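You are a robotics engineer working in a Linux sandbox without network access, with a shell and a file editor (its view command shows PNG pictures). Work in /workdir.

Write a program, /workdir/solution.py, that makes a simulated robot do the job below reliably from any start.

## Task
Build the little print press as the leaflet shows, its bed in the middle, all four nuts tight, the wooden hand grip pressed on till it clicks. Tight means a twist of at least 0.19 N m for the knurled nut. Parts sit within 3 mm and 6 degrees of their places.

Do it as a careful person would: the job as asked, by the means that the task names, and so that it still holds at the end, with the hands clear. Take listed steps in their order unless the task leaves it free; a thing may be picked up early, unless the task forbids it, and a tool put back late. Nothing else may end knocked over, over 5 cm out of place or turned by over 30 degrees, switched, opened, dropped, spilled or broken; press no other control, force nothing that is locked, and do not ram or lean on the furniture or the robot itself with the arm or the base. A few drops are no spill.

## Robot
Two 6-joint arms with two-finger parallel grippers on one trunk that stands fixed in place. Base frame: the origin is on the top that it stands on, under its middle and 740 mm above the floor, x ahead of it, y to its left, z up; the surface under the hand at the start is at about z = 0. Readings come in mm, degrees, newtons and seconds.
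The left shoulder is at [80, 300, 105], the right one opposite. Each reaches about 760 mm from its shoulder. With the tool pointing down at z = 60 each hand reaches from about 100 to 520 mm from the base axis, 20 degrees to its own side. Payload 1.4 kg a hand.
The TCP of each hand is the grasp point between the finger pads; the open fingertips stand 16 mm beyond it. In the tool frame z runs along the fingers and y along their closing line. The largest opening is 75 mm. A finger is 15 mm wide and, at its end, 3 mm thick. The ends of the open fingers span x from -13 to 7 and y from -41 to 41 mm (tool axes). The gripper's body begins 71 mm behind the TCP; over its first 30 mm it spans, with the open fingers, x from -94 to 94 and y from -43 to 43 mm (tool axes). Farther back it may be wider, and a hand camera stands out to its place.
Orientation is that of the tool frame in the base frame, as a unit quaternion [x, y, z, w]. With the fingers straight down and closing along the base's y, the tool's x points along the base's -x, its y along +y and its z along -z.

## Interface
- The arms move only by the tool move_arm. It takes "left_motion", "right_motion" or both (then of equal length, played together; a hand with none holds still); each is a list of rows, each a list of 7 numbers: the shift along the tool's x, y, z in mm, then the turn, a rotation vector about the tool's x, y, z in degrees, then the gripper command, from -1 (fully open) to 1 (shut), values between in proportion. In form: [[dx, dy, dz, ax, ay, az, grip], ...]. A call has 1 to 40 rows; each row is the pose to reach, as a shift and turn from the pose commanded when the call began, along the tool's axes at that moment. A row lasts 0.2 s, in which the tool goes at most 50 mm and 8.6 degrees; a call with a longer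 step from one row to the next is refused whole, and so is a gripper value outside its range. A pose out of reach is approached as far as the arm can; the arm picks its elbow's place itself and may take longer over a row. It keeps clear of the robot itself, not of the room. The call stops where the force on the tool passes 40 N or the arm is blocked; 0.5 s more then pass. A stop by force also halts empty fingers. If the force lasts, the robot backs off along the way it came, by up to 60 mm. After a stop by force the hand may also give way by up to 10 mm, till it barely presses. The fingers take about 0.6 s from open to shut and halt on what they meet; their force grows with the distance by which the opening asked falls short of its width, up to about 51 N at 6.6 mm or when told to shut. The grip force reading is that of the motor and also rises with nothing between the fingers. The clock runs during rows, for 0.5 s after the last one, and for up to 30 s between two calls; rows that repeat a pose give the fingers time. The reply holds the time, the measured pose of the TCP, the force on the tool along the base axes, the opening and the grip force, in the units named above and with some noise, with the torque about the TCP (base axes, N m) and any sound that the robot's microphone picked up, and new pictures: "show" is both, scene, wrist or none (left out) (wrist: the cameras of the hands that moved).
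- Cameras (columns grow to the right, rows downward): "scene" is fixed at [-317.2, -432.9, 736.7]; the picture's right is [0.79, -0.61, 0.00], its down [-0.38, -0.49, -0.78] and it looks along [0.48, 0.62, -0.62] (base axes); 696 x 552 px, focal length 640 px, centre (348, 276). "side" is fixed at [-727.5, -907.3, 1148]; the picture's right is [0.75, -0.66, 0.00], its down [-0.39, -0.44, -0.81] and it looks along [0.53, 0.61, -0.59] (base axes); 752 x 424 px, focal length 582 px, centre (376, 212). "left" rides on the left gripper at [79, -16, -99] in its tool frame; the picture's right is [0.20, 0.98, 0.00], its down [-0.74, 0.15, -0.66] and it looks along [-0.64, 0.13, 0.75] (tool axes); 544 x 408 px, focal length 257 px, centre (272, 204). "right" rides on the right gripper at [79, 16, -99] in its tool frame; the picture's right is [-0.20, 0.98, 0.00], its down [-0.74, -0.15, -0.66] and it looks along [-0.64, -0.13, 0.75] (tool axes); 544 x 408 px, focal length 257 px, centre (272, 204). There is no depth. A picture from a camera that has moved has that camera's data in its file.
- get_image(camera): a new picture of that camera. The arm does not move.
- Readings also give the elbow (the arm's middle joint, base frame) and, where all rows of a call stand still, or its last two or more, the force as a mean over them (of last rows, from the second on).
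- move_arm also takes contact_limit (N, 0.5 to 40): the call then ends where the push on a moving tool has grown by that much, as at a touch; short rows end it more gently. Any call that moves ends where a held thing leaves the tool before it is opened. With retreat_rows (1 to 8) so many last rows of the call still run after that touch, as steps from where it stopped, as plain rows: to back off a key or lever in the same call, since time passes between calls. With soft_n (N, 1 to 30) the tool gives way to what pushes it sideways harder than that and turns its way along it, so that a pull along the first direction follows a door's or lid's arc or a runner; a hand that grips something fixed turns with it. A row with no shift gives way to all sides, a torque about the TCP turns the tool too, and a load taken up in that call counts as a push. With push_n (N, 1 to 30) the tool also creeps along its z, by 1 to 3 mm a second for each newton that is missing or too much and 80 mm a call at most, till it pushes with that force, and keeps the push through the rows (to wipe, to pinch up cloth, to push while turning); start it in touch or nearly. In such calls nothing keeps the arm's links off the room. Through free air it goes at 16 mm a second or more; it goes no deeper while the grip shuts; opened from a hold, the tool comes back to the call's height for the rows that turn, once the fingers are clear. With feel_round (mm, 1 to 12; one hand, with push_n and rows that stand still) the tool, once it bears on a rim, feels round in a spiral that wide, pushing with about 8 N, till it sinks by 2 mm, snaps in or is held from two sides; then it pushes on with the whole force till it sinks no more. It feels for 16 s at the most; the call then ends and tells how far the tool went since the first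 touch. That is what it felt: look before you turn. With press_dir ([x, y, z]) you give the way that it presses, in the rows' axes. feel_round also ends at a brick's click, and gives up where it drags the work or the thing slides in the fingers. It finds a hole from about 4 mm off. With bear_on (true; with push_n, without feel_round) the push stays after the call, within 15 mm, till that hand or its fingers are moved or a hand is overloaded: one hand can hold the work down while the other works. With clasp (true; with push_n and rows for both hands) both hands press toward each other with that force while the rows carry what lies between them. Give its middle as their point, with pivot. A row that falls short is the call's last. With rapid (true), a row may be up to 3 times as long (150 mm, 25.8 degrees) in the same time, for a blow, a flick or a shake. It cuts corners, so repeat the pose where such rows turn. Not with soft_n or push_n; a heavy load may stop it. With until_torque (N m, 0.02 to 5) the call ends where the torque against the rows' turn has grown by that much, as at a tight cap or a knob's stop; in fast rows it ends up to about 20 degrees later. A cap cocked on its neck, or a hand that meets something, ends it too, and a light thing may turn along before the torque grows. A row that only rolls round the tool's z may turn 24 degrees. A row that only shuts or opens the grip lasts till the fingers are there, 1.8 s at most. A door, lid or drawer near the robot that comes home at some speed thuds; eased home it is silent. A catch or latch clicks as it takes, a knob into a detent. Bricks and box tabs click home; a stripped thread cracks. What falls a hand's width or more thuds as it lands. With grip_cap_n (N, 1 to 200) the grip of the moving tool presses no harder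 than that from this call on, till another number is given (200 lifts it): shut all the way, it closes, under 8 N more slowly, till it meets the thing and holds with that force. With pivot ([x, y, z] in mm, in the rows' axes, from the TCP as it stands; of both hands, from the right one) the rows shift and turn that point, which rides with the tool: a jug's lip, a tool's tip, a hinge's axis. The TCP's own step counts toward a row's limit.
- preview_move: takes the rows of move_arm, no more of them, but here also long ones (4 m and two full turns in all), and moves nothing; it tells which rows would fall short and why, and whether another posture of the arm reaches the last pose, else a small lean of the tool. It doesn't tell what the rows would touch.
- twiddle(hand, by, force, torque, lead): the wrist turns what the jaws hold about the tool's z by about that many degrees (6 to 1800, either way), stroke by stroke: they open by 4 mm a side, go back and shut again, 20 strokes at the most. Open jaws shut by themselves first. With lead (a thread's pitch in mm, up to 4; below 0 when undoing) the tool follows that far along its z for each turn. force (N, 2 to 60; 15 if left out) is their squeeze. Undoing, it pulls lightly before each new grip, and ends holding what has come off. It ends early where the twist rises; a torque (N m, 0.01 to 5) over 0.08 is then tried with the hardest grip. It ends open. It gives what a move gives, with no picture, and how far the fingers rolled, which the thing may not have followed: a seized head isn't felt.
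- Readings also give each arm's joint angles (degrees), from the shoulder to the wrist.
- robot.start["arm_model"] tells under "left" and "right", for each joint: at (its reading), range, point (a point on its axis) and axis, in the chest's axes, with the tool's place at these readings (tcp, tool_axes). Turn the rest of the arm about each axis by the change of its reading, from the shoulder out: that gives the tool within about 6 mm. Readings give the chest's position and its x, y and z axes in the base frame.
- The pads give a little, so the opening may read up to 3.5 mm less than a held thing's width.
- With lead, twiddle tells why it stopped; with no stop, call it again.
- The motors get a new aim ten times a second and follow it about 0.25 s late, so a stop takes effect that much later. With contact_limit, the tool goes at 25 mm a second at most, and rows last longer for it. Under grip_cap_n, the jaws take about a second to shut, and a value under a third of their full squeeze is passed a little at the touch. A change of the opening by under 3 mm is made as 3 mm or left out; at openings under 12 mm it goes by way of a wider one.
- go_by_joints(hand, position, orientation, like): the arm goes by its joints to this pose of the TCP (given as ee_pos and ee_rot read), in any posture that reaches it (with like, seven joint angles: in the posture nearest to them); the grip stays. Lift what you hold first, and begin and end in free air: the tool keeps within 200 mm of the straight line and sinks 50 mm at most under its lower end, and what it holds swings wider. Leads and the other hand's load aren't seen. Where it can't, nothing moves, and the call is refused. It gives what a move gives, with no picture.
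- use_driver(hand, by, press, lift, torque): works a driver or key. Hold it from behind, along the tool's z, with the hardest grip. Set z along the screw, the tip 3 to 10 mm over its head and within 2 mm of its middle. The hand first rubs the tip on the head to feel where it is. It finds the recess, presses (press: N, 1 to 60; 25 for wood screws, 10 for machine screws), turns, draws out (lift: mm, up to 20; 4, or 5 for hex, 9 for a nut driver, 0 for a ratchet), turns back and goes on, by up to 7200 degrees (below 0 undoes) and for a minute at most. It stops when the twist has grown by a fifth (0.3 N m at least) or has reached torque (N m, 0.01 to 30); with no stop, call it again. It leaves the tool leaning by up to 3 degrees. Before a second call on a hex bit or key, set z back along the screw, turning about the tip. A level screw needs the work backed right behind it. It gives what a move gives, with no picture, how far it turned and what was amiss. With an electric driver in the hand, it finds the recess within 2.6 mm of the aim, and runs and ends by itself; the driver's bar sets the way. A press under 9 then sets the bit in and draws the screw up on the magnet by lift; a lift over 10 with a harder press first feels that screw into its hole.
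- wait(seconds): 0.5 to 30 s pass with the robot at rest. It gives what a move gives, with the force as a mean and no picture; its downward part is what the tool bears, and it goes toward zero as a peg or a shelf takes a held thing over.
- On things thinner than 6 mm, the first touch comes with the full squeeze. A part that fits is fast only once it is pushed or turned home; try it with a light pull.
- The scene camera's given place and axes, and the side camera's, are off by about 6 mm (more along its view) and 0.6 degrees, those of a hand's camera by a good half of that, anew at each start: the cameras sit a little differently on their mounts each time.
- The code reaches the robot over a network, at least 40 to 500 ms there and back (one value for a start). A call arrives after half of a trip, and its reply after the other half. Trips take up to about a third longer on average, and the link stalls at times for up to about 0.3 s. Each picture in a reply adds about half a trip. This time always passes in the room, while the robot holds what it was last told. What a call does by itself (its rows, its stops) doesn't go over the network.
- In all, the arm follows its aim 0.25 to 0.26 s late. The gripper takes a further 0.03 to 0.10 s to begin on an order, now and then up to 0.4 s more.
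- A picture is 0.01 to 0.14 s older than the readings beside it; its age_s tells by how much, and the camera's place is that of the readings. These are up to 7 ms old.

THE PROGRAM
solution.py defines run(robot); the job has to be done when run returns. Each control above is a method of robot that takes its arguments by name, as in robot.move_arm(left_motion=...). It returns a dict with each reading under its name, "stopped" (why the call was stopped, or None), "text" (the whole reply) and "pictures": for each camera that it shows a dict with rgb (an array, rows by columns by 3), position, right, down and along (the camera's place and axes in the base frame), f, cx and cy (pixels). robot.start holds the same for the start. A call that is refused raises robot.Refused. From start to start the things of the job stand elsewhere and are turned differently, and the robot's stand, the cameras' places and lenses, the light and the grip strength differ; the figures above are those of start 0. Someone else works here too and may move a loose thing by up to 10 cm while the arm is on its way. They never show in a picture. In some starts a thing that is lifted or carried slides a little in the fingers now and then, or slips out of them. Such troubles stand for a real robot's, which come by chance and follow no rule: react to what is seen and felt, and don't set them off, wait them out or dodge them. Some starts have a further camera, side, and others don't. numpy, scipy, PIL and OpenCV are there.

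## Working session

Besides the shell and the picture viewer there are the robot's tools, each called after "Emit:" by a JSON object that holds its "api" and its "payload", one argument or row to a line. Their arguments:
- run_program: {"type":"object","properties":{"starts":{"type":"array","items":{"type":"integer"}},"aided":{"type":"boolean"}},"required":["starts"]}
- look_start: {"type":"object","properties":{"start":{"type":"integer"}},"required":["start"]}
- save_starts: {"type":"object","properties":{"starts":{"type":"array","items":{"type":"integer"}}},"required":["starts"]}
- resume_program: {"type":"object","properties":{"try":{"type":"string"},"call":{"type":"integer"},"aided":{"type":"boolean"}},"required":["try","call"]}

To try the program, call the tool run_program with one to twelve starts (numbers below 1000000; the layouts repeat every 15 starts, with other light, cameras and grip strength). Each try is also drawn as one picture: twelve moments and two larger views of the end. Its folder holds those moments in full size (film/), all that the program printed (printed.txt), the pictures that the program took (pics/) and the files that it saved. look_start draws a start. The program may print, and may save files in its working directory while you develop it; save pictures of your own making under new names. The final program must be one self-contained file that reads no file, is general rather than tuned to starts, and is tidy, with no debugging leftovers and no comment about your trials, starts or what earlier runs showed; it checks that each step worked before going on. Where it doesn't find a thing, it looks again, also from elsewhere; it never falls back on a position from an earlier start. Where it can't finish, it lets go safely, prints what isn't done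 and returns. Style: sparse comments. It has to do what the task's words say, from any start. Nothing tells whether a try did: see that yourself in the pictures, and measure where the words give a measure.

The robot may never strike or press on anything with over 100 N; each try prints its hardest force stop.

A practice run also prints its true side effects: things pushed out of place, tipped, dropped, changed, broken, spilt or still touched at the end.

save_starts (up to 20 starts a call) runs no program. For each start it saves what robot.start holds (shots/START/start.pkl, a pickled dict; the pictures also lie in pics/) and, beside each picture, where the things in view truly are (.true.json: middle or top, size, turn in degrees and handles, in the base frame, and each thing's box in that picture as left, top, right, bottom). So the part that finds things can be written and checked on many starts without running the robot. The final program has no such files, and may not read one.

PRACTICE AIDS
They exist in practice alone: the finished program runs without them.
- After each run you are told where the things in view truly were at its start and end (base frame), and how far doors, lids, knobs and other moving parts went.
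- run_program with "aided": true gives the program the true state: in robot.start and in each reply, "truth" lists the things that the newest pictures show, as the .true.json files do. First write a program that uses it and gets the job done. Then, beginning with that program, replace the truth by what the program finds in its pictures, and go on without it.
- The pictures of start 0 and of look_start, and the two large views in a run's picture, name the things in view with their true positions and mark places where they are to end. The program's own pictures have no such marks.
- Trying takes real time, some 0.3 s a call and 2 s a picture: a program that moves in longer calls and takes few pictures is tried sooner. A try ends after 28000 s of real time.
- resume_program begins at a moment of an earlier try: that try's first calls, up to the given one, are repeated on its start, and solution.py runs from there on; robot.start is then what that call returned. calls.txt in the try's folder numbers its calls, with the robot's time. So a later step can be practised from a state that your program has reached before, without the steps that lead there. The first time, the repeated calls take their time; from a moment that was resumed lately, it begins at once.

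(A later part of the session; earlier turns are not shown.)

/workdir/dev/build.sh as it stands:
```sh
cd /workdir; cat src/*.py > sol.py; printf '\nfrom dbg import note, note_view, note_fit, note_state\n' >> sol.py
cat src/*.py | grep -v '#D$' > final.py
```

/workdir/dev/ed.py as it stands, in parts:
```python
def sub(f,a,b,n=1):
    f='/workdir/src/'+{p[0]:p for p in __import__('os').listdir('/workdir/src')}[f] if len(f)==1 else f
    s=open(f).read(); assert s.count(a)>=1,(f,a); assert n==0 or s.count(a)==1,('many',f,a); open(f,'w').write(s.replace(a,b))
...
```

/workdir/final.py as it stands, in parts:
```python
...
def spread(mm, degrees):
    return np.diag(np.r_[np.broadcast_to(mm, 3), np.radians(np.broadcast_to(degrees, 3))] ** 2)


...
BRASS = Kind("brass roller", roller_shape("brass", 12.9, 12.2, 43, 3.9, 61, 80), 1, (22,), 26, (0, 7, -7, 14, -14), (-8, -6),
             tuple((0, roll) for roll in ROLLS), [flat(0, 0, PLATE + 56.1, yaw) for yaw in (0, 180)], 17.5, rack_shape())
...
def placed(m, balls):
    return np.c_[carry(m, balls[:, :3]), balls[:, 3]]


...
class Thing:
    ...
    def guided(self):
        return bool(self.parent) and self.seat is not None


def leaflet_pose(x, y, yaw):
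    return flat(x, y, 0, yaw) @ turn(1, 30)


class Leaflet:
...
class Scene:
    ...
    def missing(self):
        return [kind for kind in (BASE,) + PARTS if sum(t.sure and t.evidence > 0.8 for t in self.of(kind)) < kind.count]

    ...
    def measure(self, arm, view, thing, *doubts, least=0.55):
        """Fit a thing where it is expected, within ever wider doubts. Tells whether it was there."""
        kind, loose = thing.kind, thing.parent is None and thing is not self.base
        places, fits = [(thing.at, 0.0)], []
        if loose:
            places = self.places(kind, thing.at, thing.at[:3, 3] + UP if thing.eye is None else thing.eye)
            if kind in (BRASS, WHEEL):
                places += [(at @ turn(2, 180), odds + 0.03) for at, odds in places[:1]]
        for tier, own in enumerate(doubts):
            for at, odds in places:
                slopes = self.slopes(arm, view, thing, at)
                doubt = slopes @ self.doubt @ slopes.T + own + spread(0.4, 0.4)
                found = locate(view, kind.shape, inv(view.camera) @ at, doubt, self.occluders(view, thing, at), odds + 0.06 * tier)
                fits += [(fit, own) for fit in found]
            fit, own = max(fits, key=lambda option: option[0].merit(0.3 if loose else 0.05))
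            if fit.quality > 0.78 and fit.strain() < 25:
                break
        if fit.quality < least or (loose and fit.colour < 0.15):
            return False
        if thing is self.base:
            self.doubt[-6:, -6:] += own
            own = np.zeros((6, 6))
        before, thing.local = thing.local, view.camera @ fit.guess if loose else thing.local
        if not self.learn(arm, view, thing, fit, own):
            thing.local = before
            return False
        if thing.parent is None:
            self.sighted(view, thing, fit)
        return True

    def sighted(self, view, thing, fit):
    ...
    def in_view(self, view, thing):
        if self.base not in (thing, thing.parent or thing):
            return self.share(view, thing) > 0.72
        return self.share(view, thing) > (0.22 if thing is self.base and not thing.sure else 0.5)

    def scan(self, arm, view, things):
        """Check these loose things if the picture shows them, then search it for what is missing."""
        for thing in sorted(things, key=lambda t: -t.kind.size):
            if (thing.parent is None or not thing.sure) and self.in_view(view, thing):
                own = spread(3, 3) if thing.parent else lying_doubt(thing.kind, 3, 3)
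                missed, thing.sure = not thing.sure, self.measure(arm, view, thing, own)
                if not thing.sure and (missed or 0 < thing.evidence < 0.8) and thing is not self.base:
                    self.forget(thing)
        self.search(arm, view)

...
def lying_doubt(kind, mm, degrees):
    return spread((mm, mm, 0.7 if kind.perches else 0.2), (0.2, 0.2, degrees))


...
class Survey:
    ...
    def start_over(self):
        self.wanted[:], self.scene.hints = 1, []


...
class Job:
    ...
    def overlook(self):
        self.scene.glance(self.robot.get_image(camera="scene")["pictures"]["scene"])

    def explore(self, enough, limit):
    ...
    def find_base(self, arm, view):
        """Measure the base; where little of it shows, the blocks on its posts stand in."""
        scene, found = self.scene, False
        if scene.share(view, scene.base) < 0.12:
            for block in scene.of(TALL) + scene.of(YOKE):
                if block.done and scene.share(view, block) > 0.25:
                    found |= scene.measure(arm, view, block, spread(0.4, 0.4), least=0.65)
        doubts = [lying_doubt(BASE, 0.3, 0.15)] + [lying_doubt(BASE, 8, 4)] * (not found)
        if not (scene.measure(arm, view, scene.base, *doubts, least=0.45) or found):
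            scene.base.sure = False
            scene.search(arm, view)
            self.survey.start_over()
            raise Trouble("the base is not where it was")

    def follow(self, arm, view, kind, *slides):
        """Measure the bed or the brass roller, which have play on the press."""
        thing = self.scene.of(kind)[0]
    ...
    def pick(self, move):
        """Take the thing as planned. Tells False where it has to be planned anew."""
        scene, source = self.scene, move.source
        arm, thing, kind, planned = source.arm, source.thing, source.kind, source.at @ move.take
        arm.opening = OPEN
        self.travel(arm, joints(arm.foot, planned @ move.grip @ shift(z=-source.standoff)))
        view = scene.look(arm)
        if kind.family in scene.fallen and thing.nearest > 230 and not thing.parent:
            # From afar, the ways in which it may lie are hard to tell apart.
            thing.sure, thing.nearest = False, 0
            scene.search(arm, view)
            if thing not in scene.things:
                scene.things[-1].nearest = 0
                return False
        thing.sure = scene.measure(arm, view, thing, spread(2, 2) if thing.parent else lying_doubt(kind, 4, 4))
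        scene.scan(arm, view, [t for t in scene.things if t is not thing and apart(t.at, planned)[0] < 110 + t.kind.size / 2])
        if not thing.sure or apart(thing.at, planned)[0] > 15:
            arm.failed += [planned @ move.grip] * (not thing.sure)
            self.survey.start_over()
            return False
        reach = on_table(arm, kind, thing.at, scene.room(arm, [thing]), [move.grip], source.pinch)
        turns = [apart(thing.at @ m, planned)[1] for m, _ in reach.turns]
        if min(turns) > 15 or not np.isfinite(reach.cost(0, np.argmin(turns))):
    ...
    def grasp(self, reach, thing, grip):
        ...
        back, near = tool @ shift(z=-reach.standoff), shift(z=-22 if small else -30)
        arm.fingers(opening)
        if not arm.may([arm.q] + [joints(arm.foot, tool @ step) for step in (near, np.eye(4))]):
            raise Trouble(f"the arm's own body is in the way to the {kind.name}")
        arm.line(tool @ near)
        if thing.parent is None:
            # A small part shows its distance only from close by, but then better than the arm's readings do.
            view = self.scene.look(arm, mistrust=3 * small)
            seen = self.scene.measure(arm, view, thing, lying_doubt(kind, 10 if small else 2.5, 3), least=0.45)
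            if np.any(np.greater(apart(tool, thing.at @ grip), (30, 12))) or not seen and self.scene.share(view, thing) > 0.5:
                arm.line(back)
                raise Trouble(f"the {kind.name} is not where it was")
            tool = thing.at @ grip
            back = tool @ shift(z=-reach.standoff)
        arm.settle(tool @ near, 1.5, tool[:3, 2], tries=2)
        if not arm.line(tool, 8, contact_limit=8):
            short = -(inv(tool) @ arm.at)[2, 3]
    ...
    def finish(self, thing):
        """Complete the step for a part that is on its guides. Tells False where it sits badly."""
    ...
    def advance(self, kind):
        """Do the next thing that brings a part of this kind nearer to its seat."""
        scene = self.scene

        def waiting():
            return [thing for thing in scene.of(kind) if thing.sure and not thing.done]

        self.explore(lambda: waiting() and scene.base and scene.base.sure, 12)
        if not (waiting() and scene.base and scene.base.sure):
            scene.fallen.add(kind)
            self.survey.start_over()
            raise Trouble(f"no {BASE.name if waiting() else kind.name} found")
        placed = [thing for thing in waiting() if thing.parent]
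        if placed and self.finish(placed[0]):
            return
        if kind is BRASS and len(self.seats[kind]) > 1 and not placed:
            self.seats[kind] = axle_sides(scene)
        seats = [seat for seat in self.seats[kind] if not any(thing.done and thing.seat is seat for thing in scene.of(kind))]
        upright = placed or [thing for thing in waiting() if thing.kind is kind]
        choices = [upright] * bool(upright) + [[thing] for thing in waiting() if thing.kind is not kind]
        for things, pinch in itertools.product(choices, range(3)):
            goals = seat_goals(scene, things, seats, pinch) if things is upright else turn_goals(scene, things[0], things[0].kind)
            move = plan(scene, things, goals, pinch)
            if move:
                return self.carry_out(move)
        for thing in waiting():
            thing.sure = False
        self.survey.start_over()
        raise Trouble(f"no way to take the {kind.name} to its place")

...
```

```bash
cd /workdir && cat src/c_vision.py && cat dev/bed.py
```

```text
# ---------------------------------------------------------------- pictures

def ramp(x, low, high):
    return np.clip((x - low) / (high - low), 0, 1)


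# How much a pixel looks like each paint, from log(R/G), log(B/G) and log(G) less those of the table.
PAINTS = {
    "teal": lambda a, b, g: ramp(-a, 0.4, 0.7),
    "red": lambda a, b, g: ramp(a, 0.32, 0.55),
    "yellow": lambda a, b, g: ramp(-b, 0.25, 0.55) * ramp(-a, -0.35, -0.25),
    "brass": lambda a, b, g: ramp(-b, 0.12, 0.35) * ramp(-a, -0.45, -0.3),
    "black": lambda a, b, g: ramp(b - a, 0.2, 0.45) * ramp(-g, 0.0, 0.35) * ramp(a, -0.6, -0.45),
    "grey": lambda a, b, g: ramp(b - a, 0.2, 0.45) * ramp(g, -0.85, -0.5) * ramp(a, -0.6, -0.45),
    "white": lambda a, b, g: ramp(b - a, 0.2, 0.42) * ramp(g, -0.3, 0.1) * ramp(a, -0.6, -0.45),
    "clay": lambda a, b, g: ramp(a + 0.4 * b, 0.05, 0.12) * ramp(-a, -0.45, -0.33) * ramp(g, -1.3, -0.9),
    "walnut": lambda a, b, g: ramp(-g + 2 * (a + 0.6 * b), 0.55, 1.0) * ramp(-a, -0.5, -0.35) * ramp(a, -0.13, -0.03),
    "pale": lambda a, b, g: ramp(b, 0.03, 0.1) * ramp(-b, -0.33, -0.25) * ramp(g, -0.3, -0.05),
    "paper": lambda a, b, g: ramp(b - a, 0.3, 0.48) * ramp(g, -0.7, -0.4),
}
GAMMA = 2.2


def blur(image, sigma):
    return cv2.GaussianBlur(image, (0, 0), sigma)


def lookup(image, uv, how=cv2.INTER_LINEAR):
    return cv2.remap(image, np.asarray(uv, np.float32), None, how, borderMode=cv2.BORDER_CONSTANT)


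class View:
    """One picture, with the maps that searching and fitting need."""

    def __init__(self, picture):
        self.rgb = np.asarray(picture["rgb"], np.float32)
        self.f, self.centre = picture["f"], np.array([picture["cx"], picture["cy"]]) - 0.5
        axes = np.c_[picture["right"], picture["down"], picture["along"]]
        self.camera = pose(Rotation.from_matrix(axes).as_matrix(), picture["position"])
        self.free = np.zeros(self.rgb.shape[:2], np.uint8)
        self.free[3:-3, 3:-3] = 1
        log = np.log(blur(self.rgb, 0.7) + 6)
        tint = np.dstack([log[..., 0] - log[..., 1], log[..., 2] - log[..., 1], log[..., 1]])
        wood = tint[::4, ::4].reshape(-1, 3)
        wood = wood[(np.abs(wood - (0.3, -0.52, 4.9)) < (0.13, 0.18, 0.75)).all(1)]
        self.tint = tint - np.float32(np.median(wood, 0) if len(wood) > 150 else (0.29, -0.48, 4.85))
        self.smooth = blur(self.rgb, 0.6)
        gx, gy = (cv2.Sobel(self.smooth, -1, *order, scale=1 / 8) for order in ((1, 0), (0, 1)))
        xx, yy, xy = (gx * gx).sum(2), (gy * gy).sum(2), (gx * gy).sum(2)
        self.grain = np.dstack([xx - yy, 2 * xy]) / (xx + yy + 60)[..., None]
        self.linear = blur(255 * (self.rgb / 255) ** GAMMA, 0.5)
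        self.paints, self.maps = {}, {}

    def paint(self, colour):
        if colour not in self.paints:
            self.paints[colour] = PAINTS[colour](*self.tint.transpose(2, 0, 1)).astype(np.float32)
        return self.paints[colour]

    def cues(self, colour, sigma):
        """The direction of the edges and the slope of a paint, blurred."""
        key = colour, round(3 * np.log(sigma))
        if key not in self.maps:
            paint = self.paint(colour) if colour else np.zeros_like(self.free, np.float32)
            maps = np.dstack([self.grain] + [cv2.Sobel(paint, -1, *order, scale=0.4) for order in ((1, 0), (0, 1))])
            sigma = np.exp(key[1] / 3)
            self.maps[key] = blur(maps * self.free[..., None], sigma) * np.float32(np.hypot(1, 0.7 * sigma))
        return self.maps[key]

    def project(self, points):
        return points[..., :2] / np.maximum(points[..., 2:], 1) * self.f + self.centre

    def rays(self, uv):
        uv = np.asarray(uv, float)
        return np.concatenate([(uv - self.centre) / self.f, np.ones_like(uv[..., :1])], -1)

    def on_level(self, uv, z):
        d = self.rays(uv) @ self.camera[:3, :3].T
        return self.camera[:3, 3] + d * (z - self.camera[2, 3]) / np.minimum(d[..., 2:], -1e-3)

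    def shows(self, points):
        return lookup(self.free, self.project(points)[None], cv2.INTER_NEAREST)[0] > 0

    def cover(self, mask, cages, at, margin=1, value=0):
        """Fill the mask within the hull of each set of points."""
        for points in cages:
            points = carry(inv(self.camera) @ at, points)
            points = points[points[:, 2] > 5]
            if len(points) > 2:
                hull = cv2.convexHull(np.int32(np.clip(self.project(points), -3000, 3000).round()))
                cv2.fillConvexPoly(mask, hull, value)
                cv2.polylines(mask, [hull], True, value, 2 * margin)


class Outline:
    """The edges of a shape that should show, given its pose in the camera's axes."""

    def __init__(self, view, shape, seen, others):
        eye = inv(seen)[:3, 3]
        points, tangents, outs, numbers = shape.edges(eye)
        self.whole = shape.entry(eye, points, -0.3).min(0, initial=np.inf) >= 1
        keep = self.whole & view.shows(carry(seen, points))
        for other, at in others:
            if keep.any():
                own = inv(at) @ seen
                hidden = other.entry(carry(own, eye), carry(own, points[keep]), 0.8).min(0) < 1
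                keep[np.flatnonzero(keep)[hidden]] = False
        self.share = keep.sum() / max(1, self.whole.sum())
        points, tangents, outs, numbers = points[keep], tangents[keep], outs[keep], numbers[keep]
        uv = view.project(carry(seen, points))
        along = view.project(carry(seen, points + 0.1 * tangents)) - uv
        length = np.linalg.norm(along, axis=1)
        keep = length > 0.008 * view.f / np.linalg.norm(eye)
        self.points, self.uv, self.outs = points[keep], uv[keep], outs[keep]
        self.members = numbers[keep, None] == np.unique(numbers[keep])
        self.weights = self.members @ (self.members.sum(0) + 3.0) ** -0.5
        self.normals = (along[keep] / length[keep, None])[:, ::-1] * (1, -1)
        self.inward = np.zeros(len(self.uv))
        if shape.colour and len(self.uv):
            for side in (1, -1):
                ends = carry(inv(seen), view.rays(self.uv + 1.2 * side * self.normals))
                hits = shape.entry(eye, ends)
                self.inward += side * (np.isfinite(hits.min(0)) & shape.painted[hits.argmin(0)])

    def slopes(self, view, seen):
        """How a small motion of the shape moves each edge across itself, in pixels."""
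        p = carry(seen, self.points)
        push = np.c_[self.normals, -(self.normals * p[:, :2]).sum(1) / p[:, 2]] * view.f / p[:, 2:] @ seen[:3, :3]
        return np.c_[push, np.cross(self.points, push)]

    def pattern(self, count):
        """Some of the samples, and the weights with which the picture's cues there count for a match."""
        pick = RNG.permutation(len(self.uv))[:count]
        (nx, ny), inward, weights = self.normals[pick].T, self.inward[pick], self.weights[pick, None]
        return pick, np.float32(np.c_[nx * nx - ny * ny, 2 * nx * ny, inward * nx, inward * ny] * weights / weights.sum()).ravel()

    def match(self, view, reach):
        """Offset and strength of the nearest clear edge across each sample."""
        t = np.arange(-reach - 1.5, reach + 1.51, 0.5)
        across = self.uv[:, None] + t[:, None] * self.normals[:, None]
        along = self.normals[:, None, ::-1] * (1, -1)
        slope = []
        for image in (view.smooth, view.linear):
            profile = sum(lookup(image, across + k * along, cv2.INTER_CUBIC) for k in (-1, 0, 1)) / 3
            slope.append(np.linalg.norm(profile[:, 2:] - profile[:, :-2], axis=2))
        t, rows = t[2:-2], np.arange(len(self.uv))
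        before, here, after = slope[1][:, :-2], slope[1][:, 1:-1], slope[1][:, 2:]
        strength = slope[0][:, 1:-1] * ((here >= before) & (here > after))
        best = (np.sqrt(strength) * np.exp(-(t / reach) ** 2)).argmax(1)
        a, b, c = before[rows, best], here[rows, best], after[rows, best]
        offset = t[best] + 0.25 * (a - c) / np.minimum(a - 2 * b + c, -1e-6)
        return offset, np.sqrt(ramp(strength[rows, best], 3.5, 24))


def search_pose(view, colour, line, guess, doubt, tried):
    """The pose within the doubt at which an outline matches best, away from those tried before."""
    slopes, prior = line.slopes(view, guess), np.linalg.inv(doubt)
    gain = slopes.T @ slopes / len(slopes)
    pick, weights = line.pattern(170)
    points = line.points[pick]
    tries = RNG.multivariate_normal(np.zeros(6), doubt * 1.5, 1600)
    tries[0] = 0
    sigma = np.clip(np.sqrt(np.trace(gain @ doubt)) / 3, 1.2, 6)
    while True:
        rot = guess[:3, :3] @ Rotation.from_rotvec(tries[:, 3:]).as_matrix()
        uv = view.project(points @ rot.transpose(0, 2, 1) + carry(guess, tries[:, :3])[:, None])
        score = lookup(view.cues(colour, sigma), uv).reshape(len(tries), -1) @ weights
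        score -= 0.005 * ((tries @ prior) * tries).sum(1)
        for other in tried:
            score -= np.abs((tries - log6(inv(guess) @ other)) @ slopes[pick].T).max(1) < 3 + sigma
        best = tries[np.argsort(-score)[:24]]
        if sigma < 0.9:
            return guess @ exp6(best[0])
        near = np.linalg.inv(prior * 2 + gain * 3 / sigma ** 2)
        tries = np.vstack([best, np.repeat(best, 28, 0) + RNG.multivariate_normal(np.zeros(6), near, 24 * 28)])
        sigma *= 0.7


def locate(view, shape, guess, doubt, others, odds=0.0, rounds=3):
    """Fits from the guess and from searches round it, first with the paint's help and then by the edges alone."""
    line, fits = Outline(view, shape, guess, others), [Fit(view, shape, guess, doubt, others, odds, guess)]
    for i in range(rounds if len(line.uv) >= 12 else 0):
        if i == 0 or max(fit.quality for fit in fits) < 0.9:
            start = search_pose(view, None if i else shape.colour, line, guess, doubt, [fit.seen for fit in fits[2:]])
            fits.append(Fit(view, shape, guess, doubt, others, odds, start))
    for fit in fits:
        # One that has strayed onto a neighbour is mostly hidden by it.
        fit.odds += max(0, line.share - fit.share - 0.3)
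    return fits


class Fit:
    """A shape's pose in the camera's axes, drawn from a start to the nearest edges of a picture."""

    def __init__(self, view, shape, guess, doubt, others, odds, start):
        self.view, self.shape, self.others, self.odds = view, shape, others, odds
        self.guess, self.seen, self.prior = guess, start, np.linalg.inv(doubt)
        self.info, self.quality, self.colour, self.share = np.zeros((6, 6)), 0.0, 0.0, 0.0
        self.refine()

    def refine(self):
        view = self.view
        rough = self.shape.rough * view.f / np.linalg.norm(self.seen[:3, 3])
        for reach in np.add((2.5, 2.0, 1.5, 1.5), rough):
            line = self.outline = Outline(view, self.shape, self.seen, self.others)
            if len(line.uv) < 12:
                self.info, self.quality = np.zeros((6, 6)), 0.0
                return
            offset, strength = line.match(view, reach)
            slopes, x = line.slopes(view, self.seen), np.zeros(7)
            # Shading makes rods look thinner or thicker: that is the seventh unknown.
            slopes = np.c_[slopes, (slopes[:, :3] * line.outs).sum(1)]
            pull = np.r_[self.prior @ log6(inv(self.guess) @ self.seen), 0]
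            for _ in range(4):
                weight = strength ** 2 / (1 + ((offset - slopes @ x) / (0.4 * reach)) ** 2) ** 2 / 0.3 ** 2
                # The samples of one edge share part of their error.
                shared = weight[:, None] * line.members
                weighted = weight[:, None] * slopes - shared @ (shared.T @ slopes / (shared.sum(0)[:, None] + 0.25 ** -2))
                info = weighted.T @ slopes + np.diag([0] * 6 + [3.0])
                x = np.linalg.solve(info + np.pad(self.prior, (0, 1)), weighted.T @ offset - pull)
            self.info = info[:6, :6] - np.outer(info[:6, 6], info[:6, 6]) / info[6, 6]
            self.seen = self.seen @ exp6(x[:6])
            self.quality = np.average(np.minimum(1, 2 * strength) * (np.abs(offset - slopes @ x) < 0.8 + rough / 2), weights=line.weights)
        self.share = line.share
        if self.shape.colour:
            self.weigh_colour()

    def strain(self):
        away = log6(inv(self.guess) @ self.seen)
        return away @ self.prior @ away

    def merit(self, paint=0.3):
        return self.quality + paint * self.colour - 0.006 * self.strain() - self.odds

    def covers(self, pixels):
        """The share of these pixels that the shape accounts for."""
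        back = inv(self.seen)
        return np.isfinite(self.shape.entry(back[:3, 3], carry(back, self.view.rays(pixels[::5])), 1).min(0)).mean()

    def weigh_colour(self):
        """How much more of the paint lies inside the outline than just outside it."""
        view, line = self.view, self.outline
        rim = line.inward != 0
        if rim.any():
            inward = (line.inward[:, None] * line.normals)[rim]
            inside, deeper, outside = lookup(view.paint(self.shape.colour), [line.uv[rim] + k * inward for k in (2, 5, -2.5)])
            self.colour = np.mean(np.maximum(inside, deeper) - outside)


def proposals(view, kind, pixels, level):
    """Poses at which a thing of this kind matches the picture best, on this patch of paint."""
    centre = kind.core.mean(0)
    middle = view.on_level(pixels.mean(0), level + centre[2])
    size = kind.size * view.f / np.linalg.norm(middle - view.camera[:3, 3])
    spots = pixels[RNG.integers(len(pixels), size=260)] + RNG.normal(0, size / 30, (260, 2))
    spots[:100] = pixels.mean(0) + RNG.normal(0, size / 16, (100, 2))
    cues, found = view.cues(kind.shape.colour, np.clip(size / 32, 1.2, 6)), []
    for yaw in range(0, kind.period, 10) if kind.period > 20 else (0,):
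        seen = inv(view.camera) @ flat(*middle, yaw) @ shift(*-centre)
        line = Outline(view, kind.shape, seen, ())
        if line.share > 0.45 and len(line.uv) >= 12:
            pick, weights = line.pattern(130)
            scores = lookup(cues, line.uv[pick] - pixels.mean(0) + spots[:, None]).reshape(len(spots), -1) @ weights
            found.append((scores.max(), yaw, flat(*view.on_level(spots[scores.argmax()], level + centre[2]), yaw) @ shift(*-centre)))
    best = []
    for score, yaw, at in sorted(found, key=lambda option: -option[0]):
        if all(abs(wrap(yaw - other[1], kind.period)) > 25 and score > 0.7 * other[0] for other in best):
            best.append((score, yaw, at))
    return [(score, at) for score, _, at in best[:3]]
# replay logged pictures through the scene's detection
import sys; sys.path[:0]=['/workdir','/workdir/dev']
import os; os.environ['OMP_NUM_THREADS']='1'
from lg import *
import seed,time,re,dbg,sol
cv2.setNumThreads(1)
class Fake:
    def __init__(s,L): s.L=L; s.start=L[0][2]; s.i=0
    def wait(s,**k): return s.L[s.i-1][2]
    def get_image(s,**k): return s.L[s.i][2]
EXTRA={0:[(600,-161)],4:[(371,-236)],7:[(106,-448)],10:[(105,-492)],11:[(369,-39)],2:[(553,-296)],3:[(170,-48)],6:[(486,-252)],8:[(315,-352)],9:[(517,-315)],5:[(486,-150)]}
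def truth_of(s):
    T=seed.true_things(s); br=[t for t in T if t.kind is BRASS][0].at[:3,3]
    T[-1].local=flat(br[0]-45,br[1]-156,31,-90)
    return T+[Thing(NUT,flat(*p,0,0)) for p in EXTRA.get(s%15,[])]
def replay(run,verbose=False,upto=99,each=None):
    L=load(run); s=int(re.search(r'start(\d+)',run).group(1)); R=Fake(L); sc=Scene(R); T=truth_of(s)
    dbg.G.quiet=not verbose; dbg.G.save=verbose; dbg.G.n=0; dbg.G.spy=R; dbg.G.f=sys.stdout
    n=0; first={}; t0=time.time(); false=[]
    for c in ('scene','side'):
        if c in R.start['pictures']: sc.glance(R.start['pictures'][c])
    for i,(name,k,r) in enumerate(L):
        if name!='get_image' or k['camera'] not in('left','right'): continue
        R.i=i; n+=1; arm=sc.arms[k['camera']=='right']; sc.other(arm).take(L[i-1][2])
        if n>upto: break
        if n<=2: sc.calibrate(arm); continue
        v=sc.look(arm); sc.leaflet.vote(v,v.free>0); sc.scan(arm,v,list(sc.things))
        if each: each(n,sc,arm,v)
        for t in sc.things:
            m=[o for o in T if o.kind is t.kind and apart(t.at,o.at)[0]<40]
            if m: first.setdefault(min(m,key=lambda o:apart(t.at,o.at)[0]),n)
            elif t not in [f for f,_ in false]: false.append((t,n))
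    dbg.flush()
    out=[]
    for o in T:
        m=[t for t in sc.things if t.sure and o.kind is t.kind and apart(t.at,o.at)[0]<40]
        if not m: out.append(f"MISS {o.kind.name[:5]}{o.at[:2,3].round()}"+(f'(had {first[o]})' if o in first else ''))
        else:
            t=min(m,key=lambda t:apart(t.at,o.at)[0])
            if abs(t.at[2,3]-o.at[2,3])>2.5 or (o.kind not in(GUIDE,NUT) and abs(wrap(heading(t.at)-heading(o.at),o.kind.period))>6): out.append(f"OFF {o.kind.name[:5]} z{t.at[2,3]:.0f}/{o.at[2,3]:.0f} yaw{wrap(heading(t.at)-heading(o.at),o.kind.period):.0f} e{t.evidence:.1f}")
    out+=[f"FALSE {t.kind.name[:5]}{t.at[:3,3].round()}@{k}"+('' if t in sc.things and t.sure else ' gone') for t,k in false]
    print(run,n,'views %.0fs'%(time.time()-t0),'last',max(first.values(),default=0),'; '.join(out),flush=True)
    return sc
if __name__=='__main__':
    os.chdir('/workdir/v')
    if sys.argv[1]=='-v': replay(sys.argv[2],True,int(sys.argv[3]))
    else:
        for r in sys.argv[1:]: replay(r)
```

```bash
cd /workdir && cat dev/ed.py dev/lg.py && python - <<'E'
import sys; sys.path[:0]=['/workdir/dev']
from ed import *
sub('h',"if kind.family in scene.fallen and thing.nearest > 230 and not thing.parent:","if kind.family in scene.fallen and thing.nearest > 230 and not thing.guided:")
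sub('h',"thing.sure = scene.measure(arm, view, thing, spread(2, 2) if thing.parent else lying_doubt(kind, 4, 4))","thing.sure = scene.measure(arm, view, thing, thing.doubt(4, 4))")
sub('h',"""        if thing.parent is None:
            # A small part""","""        if not thing.guided:
            # A small part""")
sub('h',"seen = self.scene.measure(arm, view, thing, lying_doubt(kind, 10 if small else 2.5, 3), least=0.45)","seen = self.scene.measure(arm, view, thing, thing.doubt(10 if small else 2.5, 3), least=0.45)")
sub('h',"placed = [thing for thing in waiting() if thing.parent]\n        if placed and self.finish(placed[0]):","placed = sorted((thing for thing in waiting() if thing.parent), key=lambda thing: thing.guided)[:1]\n        if placed and placed[0].guided and self.finish(placed[0]):")
sub('h',"""        if kind is BRASS and len(self.seats[kind]) > 1 and not placed:""","""        if kind is BRASS and len(self.seats[kind]) > 1 and not placed:""")
sub('h',"""        upright = placed or [thing for thing in waiting() if thing.kind is kind]
        choices = [upright] * bool(upright) + [[thing] for thing in waiting() if thing.kind is not kind]
""","""        upright = [thing for thing in placed or waiting() if thing.kind is kind]
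        choices = [upright] * bool(upright) + [[thing] for thing in placed or waiting() if thing.kind is not kind]
""")
sub('h',"""            self.survey.start_over()
            self.overlook()

    def carry_out""","""            self.survey.start_over()
            self.overlook()
            self.explore(lambda: thing.kind.family not in self.scene.missing(), 6)

    def carry_out""")
sub('f',"""        return bool(self.parent) and self.seat is not None
""","""        return bool(self.parent) and self.seat is not None

    def doubt(self, mm, degrees):
        if not self.parent:
            return lying_doubt(self.kind, mm, degrees)
        return spread(2, 2) if self.guided else spread(min(mm, 4), degrees)
""")
sub('f',"""        if thing.parent is None:
            self.sighted(view, thing, fit)
        return True""","""        if thing.parent is not arm and not thing.guided:
            self.sighted(view, thing, fit)
        return True""")
sub('f',"""            if (thing.parent is None or not thing.sure) and self.in_view(view, thing):
                own = spread(3, 3) if thing.parent else lying_doubt(thing.kind, 3, 3)
                missed, thing.sure = not thing.sure, self.measure(arm, view, thing, own)""","""            if not (thing.guided and thing.sure) and self.in_view(view, thing):
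                missed, thing.sure = not thing.sure, self.measure(arm, view, thing, thing.doubt(3, 3))""")
E
sh dev/build.sh; python dev/lint.py final.py | grep undef; ls runs/035_start91/states | sort -n | tr '\n' ' '; grep -E "DROP|TROUBLE" runs/035_start91/out.txt
```

```text
def sub(f,a,b,n=1):
    f='/workdir/src/'+{p[0]:p for p in __import__('os').listdir('/workdir/src')}[f] if len(f)==1 else f
    s=open(f).read(); assert s.count(a)>=1,(f,a); assert n==0 or s.count(a)==1,('many',f,a); open(f,'w').write(s.replace(a,b))
def cut(f,a,b,new):
    "replace from the start of a up to (not including) b; b None = end"
    f='/workdir/src/'+{p[0]:p for p in __import__('os').listdir('/workdir/src')}[f]
    s=open(f).read(); i=s.index(a); j=len(s) if b is None else s.index(b,i+1); open(f,'w').write(s[:i]+new+s[j:])
import sys; sys.path[:0]=['/workdir','/workdir/dev']
import pickle,glob,cv2,numpy as np
from sheet import sheet
def load(run): return pickle.load(open(glob.glob(f'/workdir/runs/{run}*')[0]+'/log.pkl','rb'))
def pics(L):
    "index = view number; (side, picture, reading before)"
    P=[]
    for i,(n,k,r) in enumerate(L):
        if n=='get_image': P.append((k['camera'],r['pictures'][k['camera']],L[i-1][2]))
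    return P
def crop(p,box,s,g=.8):
    "box in the 2x flipped view"
    im=p['rgb'][::-1,::-1,::-1]; a,b,c,d=[v//2 for v in box]
    return cv2.resize((255*(im[b:d,a:c]/255.)**g).astype('u1'),None,fx=s,fy=s,interpolation=cv2.INTER_CUBIC)
from sol import *
import dbg; dbg.G.quiet=True
KIND={k.name:k for k in (BASE,)+PARTS}
class Run:
    def __init__(s,run):
        s.dir=glob.glob(f'/workdir/runs/{run}*')[0]; s.L=load(run); s.views,s.kept=pickle.load(open(s.dir+'/fits.pkl','rb'))
    def pic(s,n):
        d=s.views[n]; return s.L[d['call']][2]['pictures'][d['side']]
    def view(s,n):
        d=s.views[n]; v=View(s.pic(n)); v.camera=d['camera']; v.free=np.unpackbits(d['free'])[:v.free.size].reshape(v.free.shape); v.tool=d['tool']; return v
    def seen(s,n,kind): return [k[4] for k in s.kept if k[0]==n and k[2]==kind.name and k[1]=='measure']
def draw(f,s=3,gamma=.7,pad=12,box=None):
    v=f.view; uv=Outline(v,f.shape,f.seen,f.others).uv
    if len(uv)==0: uv=np.array([[100,100.]])
    if box is None: box=np.r_[np.maximum(uv.min(0)-pad,0),np.minimum(uv.max(0)+pad,v.rgb.shape[1::-1])].astype(int)
    im=(255*(v.rgb[box[1]:box[3],box[0]:box[2],::-1]/255.)**gamma).astype('u1'); im=cv2.resize(im,None,fx=s,fy=s,interpolation=cv2.INTER_CUBIC)
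    for q in uv: cv2.circle(im,tuple(np.int32(np.round(((q+.5-box[:2])*s-.5)*16))),14,(0,0,255),-1,cv2.LINE_AA,4)
    return np.ascontiguousarray(im[::-1,::-1])
98.pkl 120.pkl 124.pkl 156.pkl 177.pkl 188.pkl 210.pkl 235.pkl 239.pkl 270.pkl 306.pkl 325.pkl 337.pkl 403.pkl 427.pkl 447.pkl 509.pkl 574.pkl 632.pkl 688.pkl 750.pkl 808.pkl 874.pkl [117 210] DROP short bearing block [230.5, -35.3, 150.2]
[117 210] TROUBLE the short bearing block has slipped
[174 282] DROP short bearing block [246.4, -23.5, 169.7]
[174 282] TROUBLE the short bearing block has slipped
[322 534] DROP white guide roller [297.1, -131.0, 120.8]
[322 534] TROUBLE the white guide roller has slipped
[337 560] TROUBLE no way to take the white guide roller to its place
[444 719] DROP steel roller [200.2, -69.0, 162.1]
[444 719] TROUBLE the steel roller has slipped
[509 815] TROUBLE no steel roller found
[574 933] TROUBLE no steel roller found
[632 1020] TROUBLE no steel roller found
[688 1104] TROUBLE no steel roller found
[750 1210] TROUBLE no steel roller found
[808 1300] TROUBLE no steel roller found
[874 1402] TROUBLE no steel roller found
[938 1502] TROUBLE no steel roller found
```

```bash
cd /workdir && for s in 92 100 97 99 96; do echo == $s; ls runs/035_start$s/states | sort -n | tr '\n' ' '; echo; grep -E "DROP|TROUBLE" runs/035_start$s/out.txt | cut -c1-120; done; cat src/e_arm.py
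```

```text
== 92
94.pkl 115.pkl 121.pkl 141.pkl 156.pkl 175.pkl 187.pkl 212.pkl 238.pkl 242.pkl 269.pkl 275.pkl 301.pkl 343.pkl 355.pkl 359.pkl 379.pkl 387.pkl 410.pkl 414.pkl 438.pkl 442.pkl 467.pkl 473.pkl 490.pkl 496.pkl 522.pkl 528.pkl 549.pkl 555.pkl 581.pkl 585.pkl 618.pkl 654.pkl 673.pkl 681.pkl 704.pkl 739.pkl 759.pkl 827.pkl 887.pkl 904.pkl 967.pkl 1033.pkl 1045.pkl 1101.pkl 1121.pkl 1181.pkl 1245.pkl 
[112 192] DROP short bearing block [138.3, 115.1, 117.9]
[112 192] TROUBLE the short bearing block has slipped
[138 233] DROP short bearing block [265.4, -44.6, 159.8]
[138 233] TROUBLE the short bearing block has slipped
[172 300] TROUBLE the short bearing block has slipped
[355 630] TROUBLE the short bearing block is not where it was
[376 664] TROUBLE the short bearing block has slipped
[490 853] TROUBLE the fingers missed the short bearing block
[670 1160] DROP white guide roller [399.4, -111.8, 111.2]
[670 1160] TROUBLE the white guide roller has slipped
[756 1304] DROP steel roller [343.3, -13.6, 182.8]
[756 1304] TROUBLE the steel roller has slipped
[827 1422] TROUBLE no steel roller found
[887 1534] TROUBLE no steel roller found
[967 1715] TROUBLE no steel roller found
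[1033 1828] TROUBLE no steel roller found
[1101 1945] TROUBLE no steel roller found
[1181 2089] TROUBLE no steel roller found
[1245 2224] TROUBLE no steel roller found
[1302 2321] TROUBLE no steel roller found
== 100
57.pkl 91.pkl 121.pkl 153.pkl 193.pkl 228.pkl 237.pkl 285.pkl 321.pkl 339.pkl 345.pkl 369.pkl 375.pkl 381.pkl 405.pkl 411.pkl 443.pkl 466.pkl 491.pkl 499.pkl 522.pkl 528.pkl 532.pkl 542.pkl 561.pkl 573.pkl 591.pkl 599.pkl 623.pkl 646.pkl 650.pkl 666.pkl 672.pkl 698.pkl 704.pkl 737.pkl 757.pkl 814.pkl 869.pkl 925.pkl 987.pkl 1043.pkl 1099.pkl 1155.pkl 
[237 381] TROUBLE the fingers met something on the way to the steel roller
[336 511] DROP tall bearing block [301.8, -152.8, 177.9]
[336 511] TROUBLE the tall bearing block has slipped
[463 717] TROUBLE the tall bearing block has slipped
[488 759] TROUBLE the tall bearing block has slipped
[558 910] TROUBLE the tall bearing block has slipped
[588 964] DROP tall bearing block [156.4, -97.8, 111.8]
[588 964] TROUBLE the tall bearing block has slipped
[666 1128] TROUBLE the fingers missed the tall bearing block
[754 1291] DROP brass roller [343.7, -217.8, 203.5]
[754 1291] TROUBLE the brass roller has slipped
[814 1391] TROUBLE no brass roller found
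[869 1481] TROUBLE no brass roller found
[925 1566] TROUBLE no brass roller found
[987 1667] TROUBLE no brass roller found
[1043 1752] TROUBLE no brass roller found
[1099 1843] TROUBLE no brass roller found
[1155 1928] TROUBLE no brass roller found
[1211 2009] TROUBLE no brass roller found
== 97
59.pkl 91.pkl 121.pkl 155.pkl 174.pkl 182.pkl 216.pkl 333.pkl 371.pkl 405.pkl 424.pkl 430.pkl 455.pkl 461.pkl 467.pkl 489.pkl 495.pkl 514.pkl 538.pkl 544.pkl 577.pkl 581.pkl 606.pkl 612.pkl 618.pkl 622.pkl 651.pkl 657.pkl 682.pkl 688.pkl 712.pkl 718.pkl 722.pkl 745.pkl 751.pkl 782.pkl 788.pkl 815.pkl 819.pkl 841.pkl 847.pkl 883.pkl 901.pkl 909.pkl 943.pkl 964.pkl 968.pkl 1000.pkl 1062.pkl 1123.pkl 1184.pkl 1246.pkl 1314.pkl 1374.pkl 1440.pkl 1504.pkl 1564.pkl 
[171 291] DROP white guide roller [325.9, -279.6, 64.3]
[171 291] TROUBLE the white guide roller has slipped
[421 654] DROP tall bearing block [231.3, -51.5, 200.1]
[421 654] TROUBLE the tall bearing block has slipped
[511 833] DROP tall bearing block [228.2, -62.4, 171.9]
[511 833] TROUBLE the tall bearing block has slipped
[898 1624] DROP brass roller [279.5, -207.5, 112.5]
[898 1624] TROUBLE the brass roller has slipped
[961 1722] DROP yoke [185.2, -19.0, 168.0]
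[961 1722] TROUBLE the yoke has slipped
[1062 1881] TROUBLE no yoke found
[1123 1992] TROUBLE no yoke found
[1184 2102] TROUBLE no yoke found
[1246 2207] TROUBLE no yoke found
[1314 2329] TROUBLE no yoke found
[1374 2439] TROUBLE no yoke found
[1440 2560] TROUBLE no yoke found
[1504 2672] TROUBLE no yoke found
[1564 2781] TROUBLE no yoke found
[1626 2877] TROUBLE no yoke found
== 99
61.pkl 101.pkl 124.pkl 143.pkl 151.pkl 186.pkl 226.pkl 263.pkl 301.pkl 338.pkl 361.pkl 402.pkl 436.pkl 471.pkl 492.pkl 500.pkl 535.pkl 547.pkl 583.pkl 587.pkl 626.pkl 645.pkl 649.pkl 685.pkl 768.pkl 772.pkl 776.pkl 892.pkl 933.pkl 1013.pkl 1139.pkl 1196.pkl 1250.pkl 1314.pkl 1380.pkl 1444.pkl 1504.pkl 1562.pkl 1622.pkl 1691.pkl 1755.pkl 1816.pkl 1876.pkl 1939.pkl 
[140 214] DROP short bearing block [219.1, 55.7, 142.6]
[140 214] TROUBLE the short bearing block has slipped
[489 680] DROP brass roller [310.6, -150.8, 115.7]
[489 680] TROUBLE the brass roller has slipped
[547 754] TROUBLE the yoke is not where it was
[642 895] DROP nut [247.4, -5.7, 176.9]
[642 895] TROUBLE the nut has slipped
[882 1175] TROUBLE the nut does not go onto its guides
[1129 1477] TROUBLE the nut does not go onto its guides
[1314 1776] TROUBLE no nut found
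[1380 1882] TROUBLE no nut found
[1444 1980] TROUBLE no nut found
[1504 2070] TROUBLE no nut found
[1562 2151] TROUBLE no nut found
[1622 2238] TROUBLE no nut found
[1691 2350] TROUBLE no nut found
[1755 2449] TROUBLE no nut found
[1816 2541] TROUBLE no nut found
[1876 2623] TROUBLE no nut found
[1939 2720] TROUBLE no nut found
[1997 2801] TROUBLE no nut found
== 96
107.pkl 142.pkl 179.pkl 214.pkl 249.pkl 295.pkl 334.pkl 365.pkl 384.pkl 388.pkl 407.pkl 415.pkl 419.pkl 452.pkl 456.pkl 486.pkl 508.pkl 520.pkl 554.pkl 587.pkl 606.pkl 614.pkl 645.pkl 680.pkl 757.pkl 789.pkl 853.pkl 882.pkl 938.pkl 1003.pkl 1061.pkl 1114.pkl 1175.pkl 1229.pkl 1287.pkl 1347.pkl 1407.pkl 1467.pkl 1523.pkl 1583.pkl 1642.pkl 1700.pkl 1762.pkl 
[381 526] DROP tall bearing block [243.3, 120.9, 140.5]
[381 526] TROUBLE the tall bearing block has slipped
[404 555] DROP tall bearing block [231.6, 314.4, 66.1]
[404 555] TROUBLE the tall bearing block has slipped
[505 701] DROP brass roller [194.9, 17.4, 178.4]
[505 701] TROUBLE the brass roller has slipped
[603 858] DROP yoke [210.7, 448.6, 106.1]
[603 858] TROUBLE the yoke has slipped
[1003 1505] TROUBLE no nut found
[1061 1592] TROUBLE no nut found
[1114 1673] TROUBLE no nut found
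[1175 1774] TROUBLE no nut found
[1229 1854] TROUBLE no nut found
[1287 1940] TROUBLE no nut found
[1347 2038] TROUBLE no nut found
[1407 2137] TROUBLE no nut found
[1467 2237] TROUBLE no nut found
[1523 2323] TROUBLE no nut found
[1583 2420] TROUBLE no nut found
[1642 2509] TROUBLE no nut found
[1700 2592] TROUBLE no nut found
[1762 2684] TROUBLE no nut found
[1820 2776] TROUBLE no nut found


# ---------------------------------------------------------------- moving an arm

class Trouble(Exception):
    """A step did not work out."""


class Slip(Trouble):
    """A held part has moved in the fingers or left them."""


# What is unknown of an arm: joint offsets, give under weight, passing errors (degrees), the camera's seat.
ARM_DOUBT = np.r_[np.full(6, 2.2), 0.2, 0.25, 0.8, 0.8, np.full(6, 0.25), 2, 2, 4, np.radians([0.22, 0.22, 0.22])]
PASSING = slice(10, 16)


class Arm:
    """One arm. Poses are true ones unless called read: the errors between them are learnt from pictures."""

    def __init__(self, robot, side, errors):
        self.robot, self.side, self.errors = robot, side, errors
        self.sign = 1 if side == "left" else -1
        self.foot = np.add(robot.start["chest position"], (60, 300 * self.sign, 0))
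        self.clicked, self.failed = False, []
        self.take(robot.start)
        self.sent, self.opening, self.load, self.last_seen = self.read, OPEN, None, self.read_q
        self.seat = inv(self.read) @ View(robot.start["pictures"][side]).camera

    def take(self, reply):
        def reading(name):
            return reply[f"{self.side}_{name}"]
        self.read = pose(Rotation.from_quat(reading("ee_rot")).as_matrix(), reading("ee_pos"))
        self.read_q, self.gap = joints(self.foot, self.read), reading("finger_gap")
        self.twist = reading("moment")[2]
        self.force, self.moment = np.array(reading("force")), np.array(reading("moment"))  #D
        self.clicked |= bool(re.search("heard.*(snap|click)", reply["text"]))

    def error_terms(self, q):
        return np.c_[np.eye(6), np.eye(6)[:, 1:5] * gravity_load(frames(self.foot, q)), np.eye(6)]

    @property
    def q(self):
        return self.read_q + self.error_terms(self.read_q) @ self.errors[:16]

    @property
    def at(self):
        return frames(self.foot, self.q)[-1]

    @property
    def mount(self):
        return self.seat @ exp6(self.errors[16:])

    def leeway(self, tools):
        return leeway(self.foot, joints(self.foot, tools) - (self.q - self.read_q))

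    def as_read(self, q):
        read = q
        for _ in range(2):
            read = q - self.error_terms(read) @ self.errors[:16]
        return frames(self.foot, read)[-1]

    def hand(self, gap=None):
        hand = hand_balls(self.sign, self.gap if gap is None else gap)
        return hand._replace(balls=np.vstack([hand.balls, placed(self.load.local, self.load.kind.hull)])) if self.load else hand

    def body(self, q):
        """The links and the hand as obstacles for the other arm."""
        chain, links = frames(self.foot, q), Shape()
        upper = placed(chain[1], np.array([(0, 0, 65, 42), (0, 0, 130, 38)]))
        for *centre, radius in np.vstack([upper, link_balls(chain)]):
            links.solid(centre, (radius,) * 3, 2)
        return [(links, np.eye(4)), (hand_shape(self.sign, self.gap), chain[-1])]

    def motion(self, reads):
        moves = [log6(inv(self.sent) @ read) for read in reads]
        return {f"{self.side}_motion": [np.r_[x[:3], np.degrees(x[3:]), 1 - 2 * self.opening / OPEN].tolist() for x in moves]}

    def may(self, stops):
        """Ask whether the robot would let the arm go through these joint angles, for its own body."""
        lengths = np.r_[0, np.cumsum(np.abs(np.diff(stops, axis=0)).max(1) + 1e-3)]
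        marks = np.unique(np.r_[np.linspace(0, lengths[-1], 20), lengths[-20:]])[1:]
        path = np.transpose([np.interp(marks, lengths, angles) for angles in np.transpose(stops)])
        try:
            return "robot's body" not in self.robot.preview_move(**self.motion(map(self.as_read, path)))["text"]
        except self.robot.Refused:
            return True

    def play(self, reads, mm=45.0, degrees=8.0, free=True, **options):
        """Go through these read poses. Tells whether the arm got to the end without a stop."""
        path = []
        for read in reads:
            path += between(path[-1] if path else self.sent, read, mm, degrees)
        while path:
            chunk, path = path[:40], path[40:]
            try:
                reply = self.robot.move_arm(**self.motion(chunk), **options)
            except self.robot.Refused as refusal:
                raise Trouble(f"a move was refused: {refusal}") from None
            self.take(reply)
            if reply["stopped"] or "out of reach" in reply["text"]:
                note("  stop", self.side, reply["stopped"], self.force, [t for t in reply["text"].split("\n") if "reach" in t])  #D
                self.sent = self.read
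                return False
            self.sent = chunk[-1]
        if free:
            # Part of what the arm fell short by will last: allow for it in the next move.
            short = log6(inv(self.sent) @ self.read)
            self.sent = self.sent @ exp6(short * np.repeat((np.clip(np.linalg.norm(short[:3]) / 3, 0.45, 0.9), 0.45), 3))
        return True

    def line(self, tool, mm=12.0, degrees=4.0, **options):
        steps = between(self.at, tool, 25, 10)
        return self.play([self.as_read(joints(self.foot, step)) for step in steps], mm, degrees, **options)

    def follow(self, stops, pace=1.0):
        """Go through these joint angles, easing in and out of each."""
        reads = []
        for a, b in zip(stops, stops[1:]):
            if np.any(a != b):
                mm, degrees = apart(frames(self.foot, a)[-1], frames(self.foot, b)[-1])
                n = int(max(mm / 27, degrees / 5.5, np.abs(b - a).max() / 6) / pace) + 2
                reads += [self.as_read(a + (b - a) * (3 - 2 * t) * t * t) for t in np.arange(1, n + 1) / n]
        return self.play(reads)

    def settle(self, tool, tolerance, way=UP, points=((0, 0, 16),), tries=5):
        """Nudge the arm till these points of the tool lie true, above all across the given way."""
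        for _ in range(tries):
            off = carry(self.at, points) - carry(tool, points)
            if np.linalg.norm(off - 0.6 * np.outer(off @ way, way), axis=1).max() < tolerance:
                return
            self.line(tool)

    def fingers(self, opening, **options):
        self.opening = opening
        self.play([self.sent] * 2, free=False, **options)

    def holds(self, kind):
        return -5 < self.gap - kind.width < 4

    def check_hold(self):
        if self.load and not (self.holds(self.load.kind) if self.load.sure else self.gap > 3):
            raise Slip(f"the {self.load.kind.name} has slipped")

    def rest(self):
        self.take(self.robot.wait(seconds=0.5))

    def picture(self):
        self.rest()
        view = View(self.robot.get_image(camera=self.side)["pictures"][self.side])
        view.camera = self.at @ self.mount
        return view

    def mask(self, view):
        """Rule out the hand's own parts in its picture."""
        fingers = [[(x, side * (self.gap / 2 + y), z) for z, front, rear, thick in pair for x in (front, rear) for y in (0, thick + 1)]
                   for side in (1, -1) for pair in zip(FINGER, FINGER[1:])]
        view.cover(view.free, fingers + [list(itertools.product((10, -93), (-52, 52), (-60.5, -90)))], self.at, 3)
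```

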